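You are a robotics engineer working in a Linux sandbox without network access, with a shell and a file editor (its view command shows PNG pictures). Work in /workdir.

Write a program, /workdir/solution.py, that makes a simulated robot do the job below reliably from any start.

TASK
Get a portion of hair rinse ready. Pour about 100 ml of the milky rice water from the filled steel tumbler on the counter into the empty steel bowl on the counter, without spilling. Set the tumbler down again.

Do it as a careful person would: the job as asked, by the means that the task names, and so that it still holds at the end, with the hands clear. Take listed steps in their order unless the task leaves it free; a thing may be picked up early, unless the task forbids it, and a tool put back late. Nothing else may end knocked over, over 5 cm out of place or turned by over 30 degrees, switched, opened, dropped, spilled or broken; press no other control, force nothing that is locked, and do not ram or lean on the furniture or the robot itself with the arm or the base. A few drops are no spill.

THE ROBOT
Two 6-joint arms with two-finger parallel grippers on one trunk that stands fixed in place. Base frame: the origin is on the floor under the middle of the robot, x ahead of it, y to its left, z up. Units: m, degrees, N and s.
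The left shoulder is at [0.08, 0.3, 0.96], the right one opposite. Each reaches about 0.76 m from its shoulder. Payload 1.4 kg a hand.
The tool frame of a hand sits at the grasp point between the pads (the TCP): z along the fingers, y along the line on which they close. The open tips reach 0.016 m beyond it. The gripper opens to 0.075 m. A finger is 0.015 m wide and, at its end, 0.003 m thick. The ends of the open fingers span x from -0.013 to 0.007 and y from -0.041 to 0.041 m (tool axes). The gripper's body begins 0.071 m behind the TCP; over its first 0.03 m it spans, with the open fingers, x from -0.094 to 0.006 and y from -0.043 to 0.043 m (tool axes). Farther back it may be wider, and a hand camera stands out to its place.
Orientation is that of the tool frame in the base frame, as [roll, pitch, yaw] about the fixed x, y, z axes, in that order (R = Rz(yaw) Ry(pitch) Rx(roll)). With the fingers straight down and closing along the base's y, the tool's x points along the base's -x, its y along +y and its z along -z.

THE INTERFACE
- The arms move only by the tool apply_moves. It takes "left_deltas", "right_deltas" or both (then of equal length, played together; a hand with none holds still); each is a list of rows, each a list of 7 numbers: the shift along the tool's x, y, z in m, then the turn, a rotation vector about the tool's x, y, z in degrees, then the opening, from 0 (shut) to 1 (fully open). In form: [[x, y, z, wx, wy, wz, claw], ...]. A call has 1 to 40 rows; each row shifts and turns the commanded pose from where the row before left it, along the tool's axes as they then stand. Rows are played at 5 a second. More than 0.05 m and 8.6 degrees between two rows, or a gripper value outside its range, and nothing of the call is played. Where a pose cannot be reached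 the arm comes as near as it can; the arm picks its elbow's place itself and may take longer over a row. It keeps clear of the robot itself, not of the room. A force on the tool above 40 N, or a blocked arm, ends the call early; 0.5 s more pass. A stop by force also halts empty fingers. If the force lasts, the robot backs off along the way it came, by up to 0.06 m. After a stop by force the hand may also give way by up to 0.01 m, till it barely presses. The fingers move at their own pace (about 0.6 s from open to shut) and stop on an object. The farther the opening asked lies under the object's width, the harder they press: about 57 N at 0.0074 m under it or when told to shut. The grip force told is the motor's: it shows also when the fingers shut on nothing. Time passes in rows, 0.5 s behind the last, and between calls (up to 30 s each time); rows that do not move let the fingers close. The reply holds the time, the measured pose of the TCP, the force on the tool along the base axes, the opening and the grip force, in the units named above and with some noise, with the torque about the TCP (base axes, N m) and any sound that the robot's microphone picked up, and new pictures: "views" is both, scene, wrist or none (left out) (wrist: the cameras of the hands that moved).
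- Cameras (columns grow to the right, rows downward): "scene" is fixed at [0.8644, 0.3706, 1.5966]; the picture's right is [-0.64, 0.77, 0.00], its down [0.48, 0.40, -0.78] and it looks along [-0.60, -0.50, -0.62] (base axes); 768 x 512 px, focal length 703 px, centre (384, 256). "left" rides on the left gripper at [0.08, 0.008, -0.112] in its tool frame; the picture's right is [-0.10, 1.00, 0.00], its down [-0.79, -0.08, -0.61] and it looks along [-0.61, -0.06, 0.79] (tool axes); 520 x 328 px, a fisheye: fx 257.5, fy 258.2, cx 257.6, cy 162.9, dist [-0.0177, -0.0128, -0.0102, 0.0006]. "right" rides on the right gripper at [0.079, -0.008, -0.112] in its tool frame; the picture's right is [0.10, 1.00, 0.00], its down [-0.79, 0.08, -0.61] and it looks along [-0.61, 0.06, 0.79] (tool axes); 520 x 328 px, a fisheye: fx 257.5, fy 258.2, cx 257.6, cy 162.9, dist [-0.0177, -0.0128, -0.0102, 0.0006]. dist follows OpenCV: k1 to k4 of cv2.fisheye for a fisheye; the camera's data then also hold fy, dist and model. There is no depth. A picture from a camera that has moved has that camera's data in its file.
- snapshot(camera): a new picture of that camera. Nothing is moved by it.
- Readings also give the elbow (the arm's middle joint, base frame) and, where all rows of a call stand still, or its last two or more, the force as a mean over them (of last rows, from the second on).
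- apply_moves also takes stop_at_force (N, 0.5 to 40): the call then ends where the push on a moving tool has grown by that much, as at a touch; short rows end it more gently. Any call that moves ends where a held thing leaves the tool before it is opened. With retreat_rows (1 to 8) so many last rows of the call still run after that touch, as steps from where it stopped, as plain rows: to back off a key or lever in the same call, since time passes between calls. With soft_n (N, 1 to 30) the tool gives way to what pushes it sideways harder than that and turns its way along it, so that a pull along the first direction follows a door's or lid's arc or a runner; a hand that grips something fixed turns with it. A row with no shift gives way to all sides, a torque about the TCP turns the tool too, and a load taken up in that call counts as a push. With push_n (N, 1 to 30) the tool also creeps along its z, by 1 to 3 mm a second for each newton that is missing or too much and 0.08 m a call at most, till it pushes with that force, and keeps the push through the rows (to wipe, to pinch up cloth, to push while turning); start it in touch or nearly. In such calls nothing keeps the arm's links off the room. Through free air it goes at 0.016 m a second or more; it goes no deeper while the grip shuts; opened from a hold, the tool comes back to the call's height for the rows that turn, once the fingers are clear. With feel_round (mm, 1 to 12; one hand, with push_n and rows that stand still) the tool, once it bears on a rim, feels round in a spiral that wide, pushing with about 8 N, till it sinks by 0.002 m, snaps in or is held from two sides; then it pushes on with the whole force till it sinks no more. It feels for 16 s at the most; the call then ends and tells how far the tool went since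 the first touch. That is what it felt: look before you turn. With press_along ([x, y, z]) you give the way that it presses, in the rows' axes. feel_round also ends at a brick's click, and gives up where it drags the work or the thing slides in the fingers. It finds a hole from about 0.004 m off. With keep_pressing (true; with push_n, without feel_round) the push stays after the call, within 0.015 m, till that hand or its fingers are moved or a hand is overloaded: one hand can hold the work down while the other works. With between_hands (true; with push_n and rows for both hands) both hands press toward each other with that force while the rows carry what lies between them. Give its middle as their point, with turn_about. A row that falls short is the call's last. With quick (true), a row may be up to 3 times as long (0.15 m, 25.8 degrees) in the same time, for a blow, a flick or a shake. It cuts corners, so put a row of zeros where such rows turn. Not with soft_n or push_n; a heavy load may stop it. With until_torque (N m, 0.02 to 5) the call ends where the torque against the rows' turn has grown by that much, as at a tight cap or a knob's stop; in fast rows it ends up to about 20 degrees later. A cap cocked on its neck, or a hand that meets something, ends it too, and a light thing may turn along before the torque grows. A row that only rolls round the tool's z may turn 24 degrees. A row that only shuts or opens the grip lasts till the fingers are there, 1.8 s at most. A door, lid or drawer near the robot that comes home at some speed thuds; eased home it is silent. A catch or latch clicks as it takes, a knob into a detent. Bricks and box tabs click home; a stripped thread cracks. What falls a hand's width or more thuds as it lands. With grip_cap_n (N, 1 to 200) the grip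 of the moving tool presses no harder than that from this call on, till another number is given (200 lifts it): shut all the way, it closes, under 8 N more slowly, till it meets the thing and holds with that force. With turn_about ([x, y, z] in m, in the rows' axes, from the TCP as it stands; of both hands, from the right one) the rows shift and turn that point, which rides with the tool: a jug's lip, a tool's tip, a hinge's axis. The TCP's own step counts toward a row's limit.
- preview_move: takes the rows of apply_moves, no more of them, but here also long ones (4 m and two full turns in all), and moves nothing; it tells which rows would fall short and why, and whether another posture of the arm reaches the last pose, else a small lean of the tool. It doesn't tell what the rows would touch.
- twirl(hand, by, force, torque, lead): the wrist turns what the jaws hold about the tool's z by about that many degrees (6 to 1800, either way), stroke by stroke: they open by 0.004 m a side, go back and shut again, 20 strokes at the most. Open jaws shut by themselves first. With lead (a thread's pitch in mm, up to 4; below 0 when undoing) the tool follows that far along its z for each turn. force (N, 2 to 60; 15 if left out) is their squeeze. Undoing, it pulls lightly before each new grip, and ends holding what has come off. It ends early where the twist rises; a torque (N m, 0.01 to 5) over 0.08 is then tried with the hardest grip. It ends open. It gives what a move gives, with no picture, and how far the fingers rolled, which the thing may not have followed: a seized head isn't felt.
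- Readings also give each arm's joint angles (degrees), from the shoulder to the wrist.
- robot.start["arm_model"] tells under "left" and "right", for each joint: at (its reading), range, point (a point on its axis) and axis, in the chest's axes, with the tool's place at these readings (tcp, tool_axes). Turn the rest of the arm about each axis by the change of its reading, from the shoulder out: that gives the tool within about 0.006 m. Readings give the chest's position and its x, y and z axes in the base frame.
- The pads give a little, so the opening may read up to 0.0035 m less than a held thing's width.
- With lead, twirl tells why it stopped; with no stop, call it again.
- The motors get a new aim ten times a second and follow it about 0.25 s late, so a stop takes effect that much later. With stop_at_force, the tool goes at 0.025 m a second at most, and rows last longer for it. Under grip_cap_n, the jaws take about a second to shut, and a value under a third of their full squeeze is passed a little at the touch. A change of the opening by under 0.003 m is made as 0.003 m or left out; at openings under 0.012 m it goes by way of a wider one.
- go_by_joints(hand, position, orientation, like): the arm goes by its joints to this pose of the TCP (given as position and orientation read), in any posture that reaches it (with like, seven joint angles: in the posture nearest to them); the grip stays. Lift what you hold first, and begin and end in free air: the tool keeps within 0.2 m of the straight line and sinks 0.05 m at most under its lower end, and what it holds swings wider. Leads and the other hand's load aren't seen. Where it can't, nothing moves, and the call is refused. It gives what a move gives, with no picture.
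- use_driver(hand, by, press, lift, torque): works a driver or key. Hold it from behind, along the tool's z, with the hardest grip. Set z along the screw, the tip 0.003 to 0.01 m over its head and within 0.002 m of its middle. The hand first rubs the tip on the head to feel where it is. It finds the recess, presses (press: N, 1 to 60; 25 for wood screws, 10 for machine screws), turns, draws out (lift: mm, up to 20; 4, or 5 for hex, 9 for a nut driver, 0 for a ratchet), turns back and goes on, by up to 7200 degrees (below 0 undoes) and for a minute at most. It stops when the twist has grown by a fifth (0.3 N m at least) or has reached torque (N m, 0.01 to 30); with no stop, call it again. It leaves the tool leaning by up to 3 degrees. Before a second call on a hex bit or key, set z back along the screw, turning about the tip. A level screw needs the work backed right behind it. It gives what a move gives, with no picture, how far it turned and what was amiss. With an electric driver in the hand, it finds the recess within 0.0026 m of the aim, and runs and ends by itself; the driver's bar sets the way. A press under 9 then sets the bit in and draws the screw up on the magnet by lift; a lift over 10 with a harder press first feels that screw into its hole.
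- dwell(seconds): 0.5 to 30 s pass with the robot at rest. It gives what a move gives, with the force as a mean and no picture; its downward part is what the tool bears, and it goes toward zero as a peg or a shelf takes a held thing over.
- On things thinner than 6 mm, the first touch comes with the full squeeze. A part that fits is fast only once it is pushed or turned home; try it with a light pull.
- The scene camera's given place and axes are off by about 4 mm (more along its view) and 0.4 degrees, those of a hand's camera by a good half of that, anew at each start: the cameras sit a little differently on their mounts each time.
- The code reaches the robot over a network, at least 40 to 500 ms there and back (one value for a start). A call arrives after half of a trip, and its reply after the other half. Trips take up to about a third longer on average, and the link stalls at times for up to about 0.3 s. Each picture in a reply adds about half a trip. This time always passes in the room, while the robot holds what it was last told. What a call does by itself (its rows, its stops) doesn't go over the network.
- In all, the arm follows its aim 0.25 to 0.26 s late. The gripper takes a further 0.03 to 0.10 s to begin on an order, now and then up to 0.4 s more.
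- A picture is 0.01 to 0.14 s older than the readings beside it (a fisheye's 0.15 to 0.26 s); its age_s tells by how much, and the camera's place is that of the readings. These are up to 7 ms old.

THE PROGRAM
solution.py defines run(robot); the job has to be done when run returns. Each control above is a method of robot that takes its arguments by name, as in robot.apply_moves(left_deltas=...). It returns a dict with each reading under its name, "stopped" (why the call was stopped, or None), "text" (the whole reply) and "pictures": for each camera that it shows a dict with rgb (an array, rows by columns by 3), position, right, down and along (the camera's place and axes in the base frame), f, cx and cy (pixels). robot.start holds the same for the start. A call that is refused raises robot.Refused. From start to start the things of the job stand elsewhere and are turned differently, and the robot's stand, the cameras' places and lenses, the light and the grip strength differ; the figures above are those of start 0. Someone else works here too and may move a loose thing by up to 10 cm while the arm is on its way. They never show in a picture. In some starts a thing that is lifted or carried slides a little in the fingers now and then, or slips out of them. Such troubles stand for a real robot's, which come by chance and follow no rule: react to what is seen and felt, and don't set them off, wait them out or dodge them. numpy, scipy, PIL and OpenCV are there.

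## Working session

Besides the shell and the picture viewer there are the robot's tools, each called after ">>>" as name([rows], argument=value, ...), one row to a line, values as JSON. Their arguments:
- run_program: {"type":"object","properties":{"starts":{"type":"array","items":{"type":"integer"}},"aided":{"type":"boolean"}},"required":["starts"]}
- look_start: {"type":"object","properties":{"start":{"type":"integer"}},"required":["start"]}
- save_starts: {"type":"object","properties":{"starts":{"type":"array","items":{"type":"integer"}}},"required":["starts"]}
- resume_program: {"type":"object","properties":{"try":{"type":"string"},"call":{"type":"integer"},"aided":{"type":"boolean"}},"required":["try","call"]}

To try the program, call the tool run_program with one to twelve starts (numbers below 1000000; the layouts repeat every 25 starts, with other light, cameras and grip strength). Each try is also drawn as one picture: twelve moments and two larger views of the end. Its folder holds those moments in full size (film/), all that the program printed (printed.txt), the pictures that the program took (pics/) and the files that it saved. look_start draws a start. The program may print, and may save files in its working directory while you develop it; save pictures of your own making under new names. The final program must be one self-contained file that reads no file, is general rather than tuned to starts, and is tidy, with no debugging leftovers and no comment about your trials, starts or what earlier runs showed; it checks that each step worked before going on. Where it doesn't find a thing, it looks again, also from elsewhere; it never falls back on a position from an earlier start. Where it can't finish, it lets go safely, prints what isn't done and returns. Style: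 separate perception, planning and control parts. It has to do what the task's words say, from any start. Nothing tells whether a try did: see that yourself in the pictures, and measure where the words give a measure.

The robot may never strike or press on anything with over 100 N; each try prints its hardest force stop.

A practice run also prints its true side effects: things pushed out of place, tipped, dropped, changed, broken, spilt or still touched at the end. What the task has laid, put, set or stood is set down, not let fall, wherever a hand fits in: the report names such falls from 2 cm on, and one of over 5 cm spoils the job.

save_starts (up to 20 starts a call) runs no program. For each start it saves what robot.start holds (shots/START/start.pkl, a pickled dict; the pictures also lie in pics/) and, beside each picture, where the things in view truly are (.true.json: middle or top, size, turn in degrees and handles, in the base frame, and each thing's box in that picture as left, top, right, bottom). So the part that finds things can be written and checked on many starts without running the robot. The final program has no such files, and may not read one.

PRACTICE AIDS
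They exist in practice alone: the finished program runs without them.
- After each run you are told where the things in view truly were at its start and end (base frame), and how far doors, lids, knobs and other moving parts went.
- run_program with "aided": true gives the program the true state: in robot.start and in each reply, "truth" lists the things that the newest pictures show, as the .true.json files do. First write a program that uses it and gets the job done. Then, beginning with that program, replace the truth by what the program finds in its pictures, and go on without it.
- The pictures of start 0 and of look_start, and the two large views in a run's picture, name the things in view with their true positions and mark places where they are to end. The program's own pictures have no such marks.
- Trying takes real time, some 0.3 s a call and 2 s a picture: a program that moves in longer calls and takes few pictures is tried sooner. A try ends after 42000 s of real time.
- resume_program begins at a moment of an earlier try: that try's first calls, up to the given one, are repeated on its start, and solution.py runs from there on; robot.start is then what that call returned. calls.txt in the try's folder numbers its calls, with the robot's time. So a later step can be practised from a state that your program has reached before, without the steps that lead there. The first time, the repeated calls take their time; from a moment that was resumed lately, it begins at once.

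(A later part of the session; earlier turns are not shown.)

View /workdir/dev/v.png

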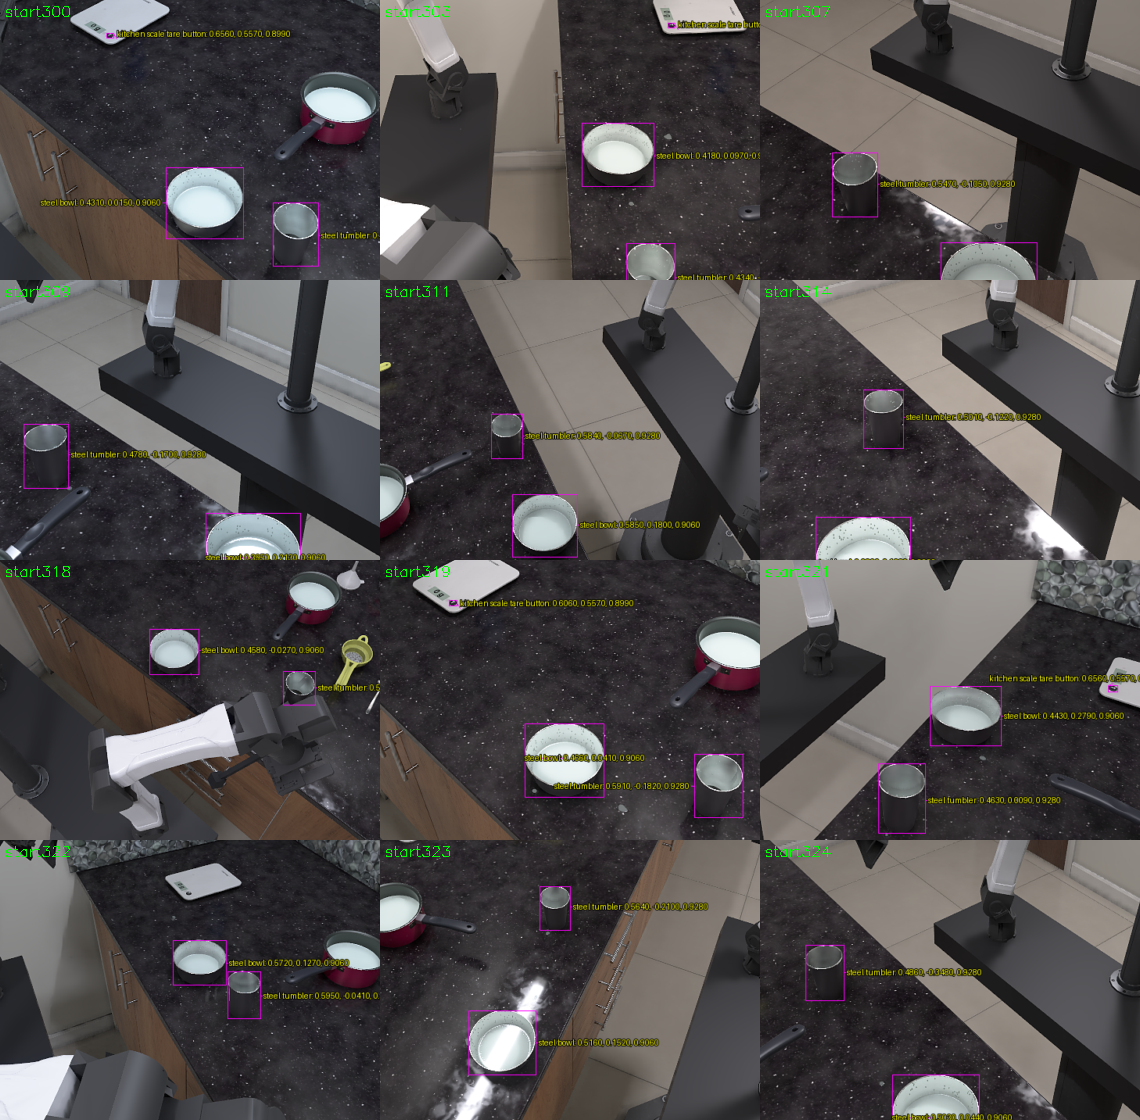

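View /workdir/runs/017_start324/film.png

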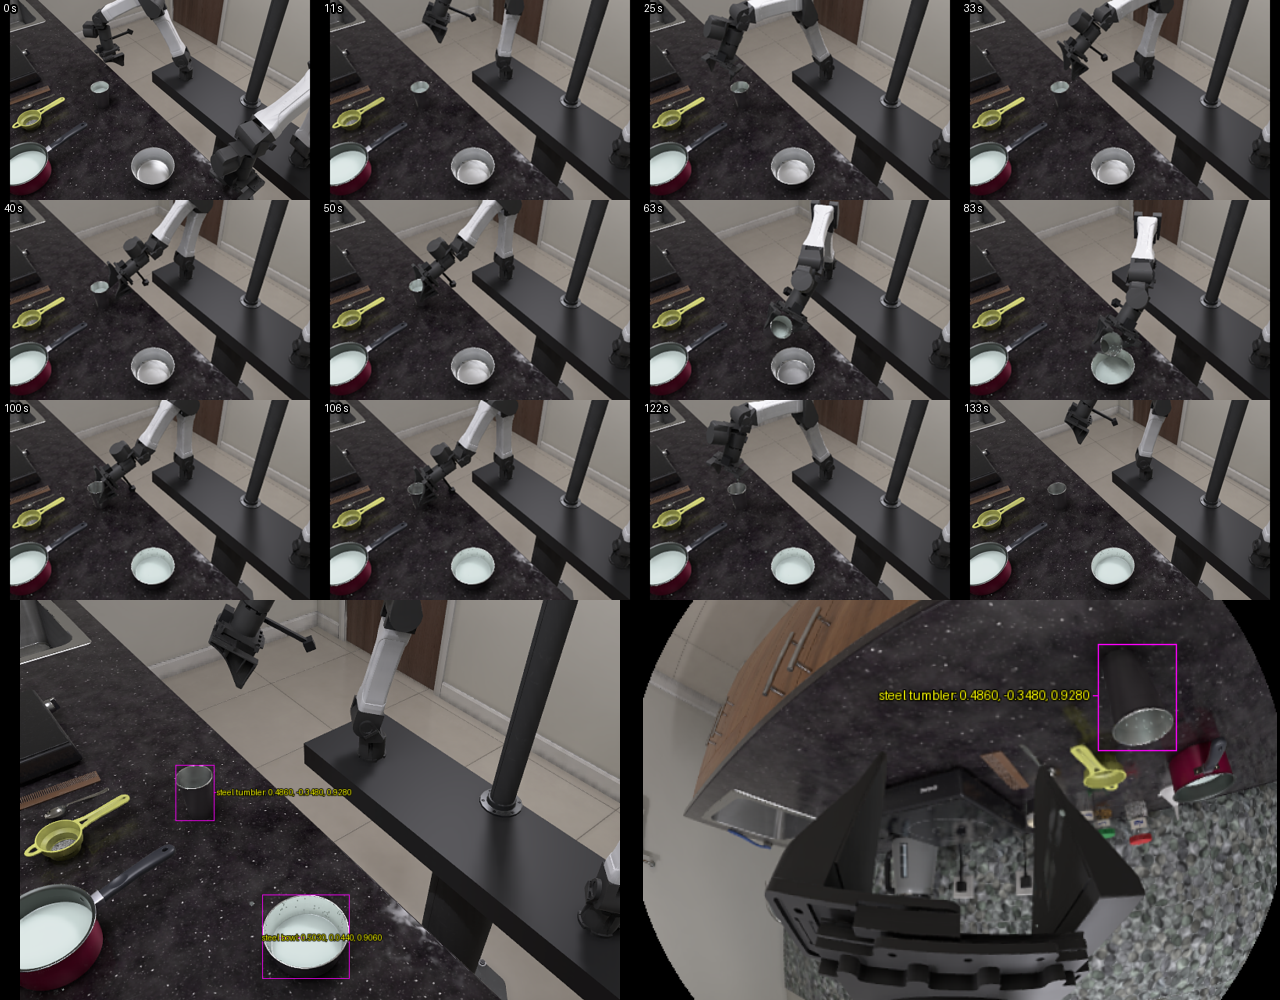

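```bash
cd /workdir; ls runs/017_start300/pics/*.png | xargs -n1 basename | tr '\n' ' '; echo; python3 - <<'E'
import glob,cv2,numpy as np
rows=[]
for s in (324,300,314):
    fs=sorted(glob.glob(f'runs/017_start{s}/pics/*_right.png')+glob.glob(f'runs/017_start{s}/pics/*_left.png'))
    fs=fs[-6:]
    ims=[]
    for f in fs:
        im=cv2.imread(f); cv2.putText(im,f'{s} {f[-13:]}',(5,15),0,0.5,(0,255,0),1); ims.append(im)
    rows.append(np.hstack(ims[:3])); rows.append(np.hstack(ims[3:]))
cv2.imwrite('dev/v.png',np.vstack(rows[:4]))
E
cat src/d_control.py
```

```text
000_left.png 000_right.png 000_scene.png 008_right.png 011_right.png 013_right.png 016_right.png 018_right.png 019_scene.png 021_right.png 033_right.png 036_right.png 046_right.png 063_right.png 066_right.png 068_right.png 
# ======================================================================================
# Control
# ======================================================================================

class Arm:
    """One arm. Its poses and pictures are corrected for how far the hand truly leans from its reading."""

    def __init__(self, robot, side):
        self.robot, self.side = robot, side
        self.readings = dict(robot.start)
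        self.lean = np.eye(3)
        self.aim = self.pose
        self.claw = 1.0
        view = View(robot.start["pictures"][side])
        self.camera = Pose(self.aim.local(view.eye), self.aim.axes.T @ view.axes)

    @property
    def pose(self):
        axes = Rotation.from_euler("xyz", self.readings[f"{self.side}_orientation"], degrees=True).as_matrix()
        return Pose(np.array(self.readings[f"{self.side}_position"]), self.lean @ axes)

    @property
    def opening(self):
        return self.readings[f"{self.side}_width"]

    def relean(self, rotation):
        self.lean = rotation @ self.lean
        self.aim = Pose(self.aim.position, rotation @ self.aim.axes)

    def lean_toward(self, lean, share=1.0):
        self.relean(Rotation.from_rotvec(share * Rotation.from_matrix(lean @ self.lean.T).as_rotvec()).as_matrix())

    def level_by(self, rim):
        """Take a standing vessel's rim as level; gives where its centre then lies."""
        rotation = align(rim.normal, UP)
        self.relean(rotation)
        return self.pose.position + rotation @ (rim.centre - self.pose.position)

    def as_read(self, pose):
        return Pose(pose.position, self.lean.T @ pose.axes)

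    def allowing_for_lag(self, target):
        """The aim that brings the hand to the target if it trails its aim as it does now."""
        pose = self.pose
        return Pose(target.position + self.aim.position - pose.position, self.aim.axes @ pose.axes.T @ target.axes)

    def follow(self, path, rest=2):
        """Play a path of aims, five a second, and rest at its end for so many rows."""
        aims = [self.aim, *path] + [path[-1]] * rest
        poses = [self.as_read(aim) for aim in aims]
        if path_margin(self.side, poses) < min(0.0005, path_margin(self.side, poses[:1]) - 0.002):
            raise Trouble("a move is out of the arm's reach")
        rows = np.array([[*a.local(b.position), *a.swing_to(b), self.claw]
                         for a, b in zip(poses, poses[1:])]).tolist()
        for first in range(0, len(rows), 40):
            try:
                reply = self.robot.apply_moves(**{f"{self.side}_deltas": rows[first:first + 40]})
            except self.robot.Refused as refusal:
                raise Trouble(f"a move was refused: {refusal}") from refusal
            self.readings.update(reply)
            self.aim = aims[min(first + 40, len(rows))]
            if reply["stopped"]:
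                self.aim = self.pose
                raise Trouble(f"the arm was stopped: {reply['stopped']}")

    def move(self, target, speed=0.1, exact=False, rest=2):
        """Go straight to a pose; with exact, allow for the lag."""
        aim = self.allowing_for_lag(target) if exact else target
        self.follow(straight_path(self.aim, aim, speed), rest)

    def rise_to(self, height):
        if self.pose.position[2] < height:
            self.move(self.aim.shifted((height - self.pose.position[2]) * UP), rest=0)

    def travel(self, target):
        """Go to a pose with the empty hand, above the vessels."""
        route = free_route(self.side, self.as_read(self.aim), self.as_read(target))
        self.follow([Pose(pose.position, self.lean @ pose.axes) for pose in route])

    def grip(self, claw):
        self.claw = claw
        self.follow([self.aim], rest=5)

    def look(self):
        """A picture from the hand's camera, without the hand itself."""
        view = View(self.robot.snapshot(camera=self.side)["pictures"][self.side])
        view.swing(self.lean, self.pose.position)
        view.hide_hand(self.pose, self.opening)
        return view


@dataclass
class Hold:
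    """How the tumbler lies in the hand, and how the hand leant when it took it."""
    mouth: Rim
    opening: float
    lean: np.ndarray
    sure: bool = True


class Job:
    TOLERANCE = 10.0
    SWEEP = [(0.5, 0.1), (0.5, -0.15), (0.5, 0.3), (0.5, -0.38), (0.64, 0.1), (0.64, -0.15)]

    def __init__(self, robot):
        self.robot = robot
        self.arms = {side: Arm(robot, side) for side in SIDES}
        self.arm = None
        self.places = {}
        self.scene_sights = {}
        self.ruled_out = []
        self.front = np.inf
        self.setbacks = 0
        self.home = None
        self.hold = None
        self.held = None
        self.poured = 0.0
        self.stop_tilt = None
        self.extra_tilt = CLING_ANGLE

    # ---- the job as a whole ----

    def perform(self):
        self.places = self.read_scene(self.robot.start)
        self.scene_sights = dict(self.places)
        self.front = min([place[0] for place in self.places.values()], default=np.inf)
        for side, arm in self.arms.items():
            arm.rise_to(TUMBLER.top + 0.015)
            arm.travel(parked_pose(side))
        trouble = None
        for _ in range(16):
            try:
                if self.advance():
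                    self.use(None)
                    return
            except Trouble as latest:
                trouble = latest
                self.setbacks += 1
                print(f"A step failed: {trouble}.")
                self.make_safe()
        self.use(None)
        raise trouble or Trouble("the portion stays short")

    def advance(self):
        """Gauge the tumbler; unless the portion is complete, take it, pour and put it down."""
        for vessel in (BOWL, TUMBLER):
            if vessel not in self.places:
                self.seek(vessel)
        if self.stop_tilt is not None:
            self.gauge()
        if self.poured > PORTION - self.TOLERANCE:
            return True
        self.use(self.choose_arm()[0])
        self.inspect(BOWL, 42, 0.27)
        if self.held is None:
            self.gauge()
        else:
            self.inspect(TUMBLER, 42, 0.21)
        if self.held < 5:
            raise Trouble("the tumbler is empty")
        side, handover = self.choose_arm()
        if side != self.arm.side:
            self.use(side)
            self.inspect(TUMBLER, 42, 0.21)
        self.take()
        if handover is None:
            self.pour()
        self.put_down(handover)
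        return False

    def tilts(self):
        held = 1.3 * PORTION if self.held is None else self.held
        look, low, stop = pour_tilts(held, max(held - PORTION + self.poured, 0))
        return look, low, stop + self.extra_tilt

    def choose_arm(self):
        """The plan of the arms; where there is none, both vessels are to be looked for anew."""
        try:
            return plan_arms(self.places[TUMBLER], self.places[BOWL], self.tilts(),
                             ENOUGH_MARGIN + 0.004 * self.setbacks)
        except Trouble:
            self.places.clear()
            raise

    def use(self, side):
        """Make this arm the working one, and park the other."""
        if self.arm is not None and self.arm.side != side:
            self.arm.travel(parked_pose(self.arm.side))
        self.arm = self.arms.get(side)

    def make_safe(self):
        """After trouble: the tumbler on the counter, the hand open and above the vessels."""
        for _ in range(4):
            try:
                if self.hold is not None:
                    self.put_down()
                elif self.arm is not None and self.arm.claw < 1:
                    self.arm.rise_to(TUMBLER.top + 0.06)
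                    self.arm.grip(1.0)
                elif self.arm is not None and self.arm.pose.position[2] < TUMBLER.top + 0.02:
                    self.back_away()
                return
            except Trouble as trouble:
                print(f"Getting clear failed: {trouble}.")
        raise Trouble("the hand cannot get clear")

    # ---- finding and gauging ----

    def scan_scene(self):
        return self.read_scene(self.robot.snapshot(camera="scene"))

    def read_scene(self, reply):
        """Where the fixed camera shows the vessels."""
        view = View(reply["pictures"]["scene"])
        shown = {}
        for vessel in (BOWL, TUMBLER):
            for place in scene_places(view, vessel):
                if any(other == vessel and spacing(place, sight) < 0.02 for other, sight in self.ruled_out):
                    continue
                if BOWL not in shown or not lies_within(view, place, shown[BOWL]):
                    shown[vessel] = place
                    break
        return shown

    def bowl_has_moved(self):
        """Whether the fixed camera shows the bowl at a new place, which is then noted."""
        sight = self.scan_scene().get(BOWL)
        if sight is None or spacing(sight, self.places[BOWL]) > 0.2:
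            return False
        earlier = self.scene_sights.get(BOWL, self.places[BOWL])
        self.scene_sights[BOWL] = sight
        if spacing(sight, earlier) < 0.012 or spacing(sight, self.places[BOWL]) < 0.03:
            return False
        self.places[BOWL] = sight
        return True

    def spot(self, view, vessel, near, span):
        """Find a vessel in a picture of the working hand, and note its place; gives its rim or None.

        A stretched arm hangs lower than it reads, so the rim may seem well above its true height.
        """
        for rim in find_rims(view, vessel, np.r_[near[:2], vessel.top + 0.008], span, rise=0.024, tip=6.0):
            if vessel is BOWL or BOWL not in self.places or not lies_within(view, rim.centre, self.places[BOWL]):
                self.places[vessel] = self.arm.level_by(rim)
                return rim
        return None

    def seek(self, vessel):
        """Find a vessel anew: with the fixed camera, else with a hand's, from one place after another."""
        last = self.places.pop(vessel, None)
        for x, y in ([] if last is None else [last[:2]]) + self.SWEEP:
            shown = self.scan_scene()
            if vessel in shown:
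                self.places[vessel] = self.scene_sights[vessel] = shown[vessel]
                return
            target = np.array([x, y, vessel.top])
            self.use("left" if y > 0 else "right")
            self.arm.travel(viewpoint(self.arm.side, self.arm.camera, target, 50, 0.28))
            if self.spot(self.arm.look(), vessel, target, 0.15):
                return
        self.ruled_out.clear()
        raise Trouble(f"the {vessel.name} is not to be seen standing on the counter")

    def inspect(self, vessel, elevation, distance):
        """Have a close look at a vessel from above; gives the picture and the rim in it."""
        side = self.arm.side
        for _ in range(4):
            self.use(side)
            expected = self.places[vessel]
            target = np.r_[expected[:2], vessel.top]
            self.arm.travel(viewpoint(side, self.arm.camera, target, elevation, distance))
            view = self.arm.look()
            rim = self.spot(view, vessel, target, 0.045) or self.spot(view, vessel, target, 0.13)
            if rim is None:
                self.ruled_out.append((vessel, expected))
                self.seek(vessel)
            elif spacing(self.places[vessel], expected) < 0.035:
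                return view, rim
        raise Trouble(f"the {vessel.name} does not show where it is looked for")

    def gauge(self):
        """Read the liquid line in the tumbler, and book what has gone from it in a pour."""
        after_pour = self.stop_tilt is not None
        deep_views = [(66, 0.17), (58, 0.16), (72, 0.19), (62, 0.15), (54, 0.19), (76, 0.16)]
        shallow_views = [(42, 0.21), (54, 0.17), (47, 0.16), (62, 0.17), (37, 0.18), (58, 0.21)]
        evidences = []
        for elevation, distance in deep_views if after_pour or self.poured else shallow_views:
            evidences.append(liquid_line_evidence(*self.inspect(TUMBLER, elevation, distance)))
            depth, distinctness = liquid_depth(evidences)
            if len(evidences) >= 3 and distinctness > 1.8:
                break
        if distinctness < 1.2:
            self.ruled_out.append((TUMBLER, self.places.pop(TUMBLER)))
            raise Trouble("no liquid line shows in the tumbler")
        held = volume_under(depth)
        print(f"The tumbler holds {held:.0f} ml.")
        if after_pour:
            self.poured += max(self.held - held, 0)
            self.extra_tilt += np.clip(self.stop_tilt - tilt_keeping(held) - self.extra_tilt, -4, 6) / 3
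            self.stop_tilt = None
        self.held = held

    # ---- handling the tumbler ----

    def take(self):
        """Grasp the tumbler from the side and lift it."""
        arm = self.arm
        heading, _ = plan_grasp(arm.side, self.places[TUMBLER], self.places[BOWL])
        arm.travel(sighting_pose(self.places[TUMBLER], heading))
        if not self.spot(arm.look(), TUMBLER, self.places[TUMBLER], 0.025):
            raise Trouble("the tumbler is no longer where it was")
        if self.bowl_has_moved():
            raise Trouble("the bowl is no longer where it was")
        place = self.line_up(heading)
        grasp = grasp_pose(place, heading)
        for share in (0.25, 0.55, 0.8):
            arm.move(backed_off(grasp).toward(grasp, share), 0.05, exact=True, rest=0)
        arm.move(grasp, 0.05, exact=True)
        mouth = Rim(arm.pose.local(place) * [1, 0, 1], UP @ arm.pose.axes)
        arm.grip(0.0)
        if not 0.054 < arm.opening < 0.068:
            arm.grip(1.0)
            raise Trouble("the fingers missed the tumbler")
        self.hold = Hold(mouth, arm.opening, arm.lean)
        near_home = self.home is not None and spacing(place, self.home) < 0.03
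        self.home = np.r_[self.home[:2], place[2]] if near_home else place
        self.carry(straight_path(arm.aim, taking_weight(arm.aim), 0.05))

    def line_up(self, heading):
        """Bring the open hand down squarely in front of the tumbler; gives the place that its outline shows."""
        arm, place = self.arm, self.places[TUMBLER]
        above, before = (backed_off(grasp_pose(place, heading), rise) for rise in (0.07, 0.008))
        arm.follow(straight_path(arm.aim, above) + straight_path(above, before))
        for _ in range(4):
            expected, place = place, standing_tumbler(arm.look(), place, heading)
            if place is None:
                break
            if np.linalg.norm(place - expected) < 0.01:
                return place
            arm.move(backed_off(grasp_pose(place, heading)), 0.05, exact=True)
        raise Trouble("the tumbler is not in front of the fingers")

    def carry(self, path, rest=2):
        """Follow a path of aims with the tumbler, and feel whether it is still held as before."""
        try:
            self.arm.follow(path, rest)
        finally:
            self.feel_hold()

    def carry_to(self, target, speed=0.1, rest=2):
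        self.carry(straight_path(self.arm.aim, self.arm.allowing_for_lag(target), speed, 22.0), rest)

    def carry_across(self, target):
        """Take the tumbler to another part of the counter."""
        bowl = self.places[BOWL]
        counter = max(self.home[2] - TUMBLER.height, bowl[2] - BOWL.height)
        self.front = min(self.front, bowl[0], self.home[0])
        path = carrying_path(self.arm.side, self.arm.pose, target, self.hold.mouth, bowl, counter, self.front)
        self.carry([self.arm.allowing_for_lag(pose) for pose in path], rest=1)

    def feel_hold(self):
        """Notice from the opening a loss of the tumbler, or a slide.

        Where it narrows, the squeeze has driven the tapered wall up between the fingers, and the
        mouth tips away from the hand. Where it widens, the tumbler has dropped some way.
        """
        hold, opening = self.hold, self.arm.opening
        if opening < 0.045:
            self.hold = None
            if self.stop_tilt is None:
                self.held = None
            raise Trouble("the tumbler slipped from the fingers")
        narrowing = hold.opening - opening
        if narrowing < -0.0012:
            self.doubt_hold()
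        elif abs(narrowing) > 0.0005:
            centre = hold.mouth.centre + narrowing / (4 * TAPER) * hold.mouth.normal
            tipping = turn([0, 1, 0], 900 * max(narrowing, 0))
            hold.mouth = Rim(tipping @ centre, tipping @ hold.mouth.normal)
            hold.opening = opening

    def doubt_hold(self):
        if self.hold.sure:
            self.hold.sure = False
            raise Trouble("the tumbler has shifted in the fingers")

    def mouth(self):
        """The held tumbler's rim in the base frame."""
        pose = self.arm.pose
        return Rim(pose.carry(self.hold.mouth.centre), pose.axes @ self.hold.mouth.normal)

    def tilt(self):
        return angle_between(self.mouth().normal, UP)

    def look_past_tumbler(self):
        """See how the tumbler has rolled between the fingers; gives the picture without it."""
        view, pose, expected = self.arm.look(), self.arm.pose, self.mouth()
        seen, score = fit_tumbler(view, expected, pose.axes[:, 1], (0.006, 0.003, 0.008), 4.0)
        if (score < 0.48 or angle_between(seen.normal, expected.normal) > 6
                or abs((seen.centre - expected.centre) @ expected.normal) > 0.01):
            self.doubt_hold()
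        rolling = align(self.hold.mouth.normal, seen.normal @ pose.axes)
        self.hold.mouth = Rim(rolling @ self.hold.mouth.centre, rolling @ self.hold.mouth.normal)
        view.hide(tumbler_points(self.mouth()))
        return view

    def see_bowl(self, spans, levelling=False):
        """Find the bowl past the held tumbler; gives how far it is from where it was expected, or None.

        With levelling, its rim also tells how the hand leans, which is weighed against the lean at the grasp.
        """
        view, expected, pivot = self.look_past_tumbler(), self.places[BOWL], self.arm.pose.position
        for span in spans:
            for rim in find_rims(view, BOWL, expected, span, tip=6.0 if levelling else 3.0):
                place = pivot + align(rim.normal, UP) @ (rim.centre - pivot)
                place[2] = max(place[2], self.home[2] - TUMBLER.height + BOWL.height)
                self.places[BOWL] = place
                if levelling:
                    self.arm.level_by(rim)
                    self.arm.lean_toward(self.hold.lean, 0.4)
                return spacing(place, expected)
        return None

    def pouring_pose(self, pour, tilt, high=0.0):
        return pour.pose(self.hold.mouth, self.places[BOWL], tilt, high)

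    def choose_pour(self, tilts, like=None):
        pour, margin = plan_pour(self.arm.side, self.hold.mouth, self.places[BOWL], tilts, like)
        if margin < LEAST_MARGIN:
            raise Trouble("the bowl is out of this arm's reach")
        return pour

    def approach_bowl(self, tilts):
        """Bring the tumbler over the bowl by the hand's camera, tilted short of pouring; gives the way to pour."""
        look, low, _ = tilts
        pour = self.choose_pour(tilts)
        self.carry_across(self.pouring_pose(pour, 0.0, 1.0))
        for high in (1.0, 1.0, 1.3, 1.0, 1.3):
            self.carry_to(self.pouring_pose(pour, look, high))
            offset = self.see_bowl((0.04, 0.13), levelling=True)
            if offset is None:
                self.bowl_has_moved()
            elif offset < 0.025:
                self.carry_to(self.pouring_pose(pour, min(low, look + 8), 0.7), 0.05)
                if self.see_bowl((0.02,)) is not None:
                    return pour
                self.carry_to(self.pouring_pose(pour, look, high), 0.05, rest=0)
            pour = self.choose_pour(tilts, like=pour)
        raise Trouble("the bowl does not show from the carrying hand")

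    def tilt_path(self, pour, start, end, rate):
        """Aims that tilt the tumbler over the bowl at so many degrees a second."""
        tilts = np.linspace(start, end, max(int(np.ceil(5 * abs(end - start) / rate)), 3) + 1)[1:]
        return [self.arm.allowing_for_lag(self.pouring_pose(pour, tilt)) for tilt in tilts]

    def pour(self):
        """Tilt the tumbler till it can hold no more than is to stay in it, let it drain and right it."""
        tilts = look, low, stop = self.tilts()
        pour = self.approach_bowl(tilts)
        self.carry_to(self.pouring_pose(pour, low, 0.15), 0.05, rest=0)
        self.carry_to(self.pouring_pose(pour, low), 0.03, rest=0)
        self.stop_tilt = low
        try:
            nearly = max(stop - 5, low + 2)
            self.carry(self.tilt_path(pour, low, nearly, 6.0), rest=0)
            self.carry(self.tilt_path(pour, nearly, stop, 4.0), rest=5)
            if self.tilt() < stop - 0.6:
                self.carry(self.tilt_path(pour, self.tilt(), stop, 2.0), rest=3)
            self.carry([self.arm.aim], rest=4)
        finally:
            if self.hold is not None:
                self.stop_tilt = self.tilt()
                back = self.tilt_path(pour, self.stop_tilt, min(low, self.stop_tilt - 20), 15.0)
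                rising = [pose.shifted(min(0.004 * count, 0.018) * UP) for count, pose in enumerate(back, 1)]
                self.carry(rising, rest=10)
        self.carry_to(self.pouring_pose(pour, look, 1.0), 0.06)
        if self.see_bowl((0.03,)) is None and self.bowl_has_moved():
            print("The bowl was moved around the time of pouring; some of the portion may have missed it.")

    def put_down(self, wanted=None):
        """Stand the tumbler on the counter, where it came from unless told otherwise, and let go.

        An unsure hold is reckoned as one by the very rim, and is carried no farther than need be.
        """
        arm = self.arm
        arm.lean_toward(self.hold.lean)
        if not self.hold.sure:
            self.hold.mouth = Rim(np.zeros(3), self.hold.mouth.normal)
            if spacing(arm.pose.position, self.places[BOWL]) > 0.15:
                wanted = np.r_[arm.pose.position[:2], self.home[2]]
        self.home, heading = plan_setting_down(arm.side, self.home if wanted is None else wanted, self.places[BOWL])
        if spacing(self.mouth().centre, self.home) > 0.03:
            self.carry_across(standing_pose(self.hold.mouth, self.home + 0.03 * UP, heading))
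        for height in (0.025, 0.012):
            self.carry_to(standing_pose(self.hold.mouth, self.home + height * UP, heading), 0.04, rest=1)
        self.lower_onto_counter()
        self.places[TUMBLER] = self.mouth().centre
        self.hold = None
        arm.grip(1.0)
        self.back_away()

    def lower_onto_counter(self):
        """Lower the aim step by step till the hand stops following it, then ease off."""
        arm = self.arm
        heights = [arm.pose.position[2]]
        while len(heights) < 3 or heights[-3] - heights[-1] > 0.0025:
            if len(heights) > 24:
                raise Trouble("the tumbler does not meet the counter")
            self.carry([arm.aim.shifted(-step * UP) for step in (0.002, 0.004)], rest=1)
            heights.append(arm.pose.position[2])
        self.carry([arm.aim.shifted(step * UP) for step in (0.003, 0.006)], rest=0)

    def back_away(self):
        """Draw the open fingers back from the tumbler, then up."""
        arm = self.arm
        behind = backed_off(arm.aim, 0.015)
        above = behind.shifted(max(TUMBLER.top + 0.065 - behind.position[2], 0) * UP)
        arm.follow(straight_path(arm.aim, behind, 0.06) + straight_path(behind, above), rest=0)


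def run(robot):
    job = Job(robot)
    try:
        job.perform()
        print(f"Done: about {job.poured:.0f} ml are in the bowl, and the tumbler stands on the counter.")
    except Trouble as trouble:
        print(f"Not done: {trouble}. About {job.poured:.0f} ml of {PORTION:.0f} are known to be in the bowl.")
```

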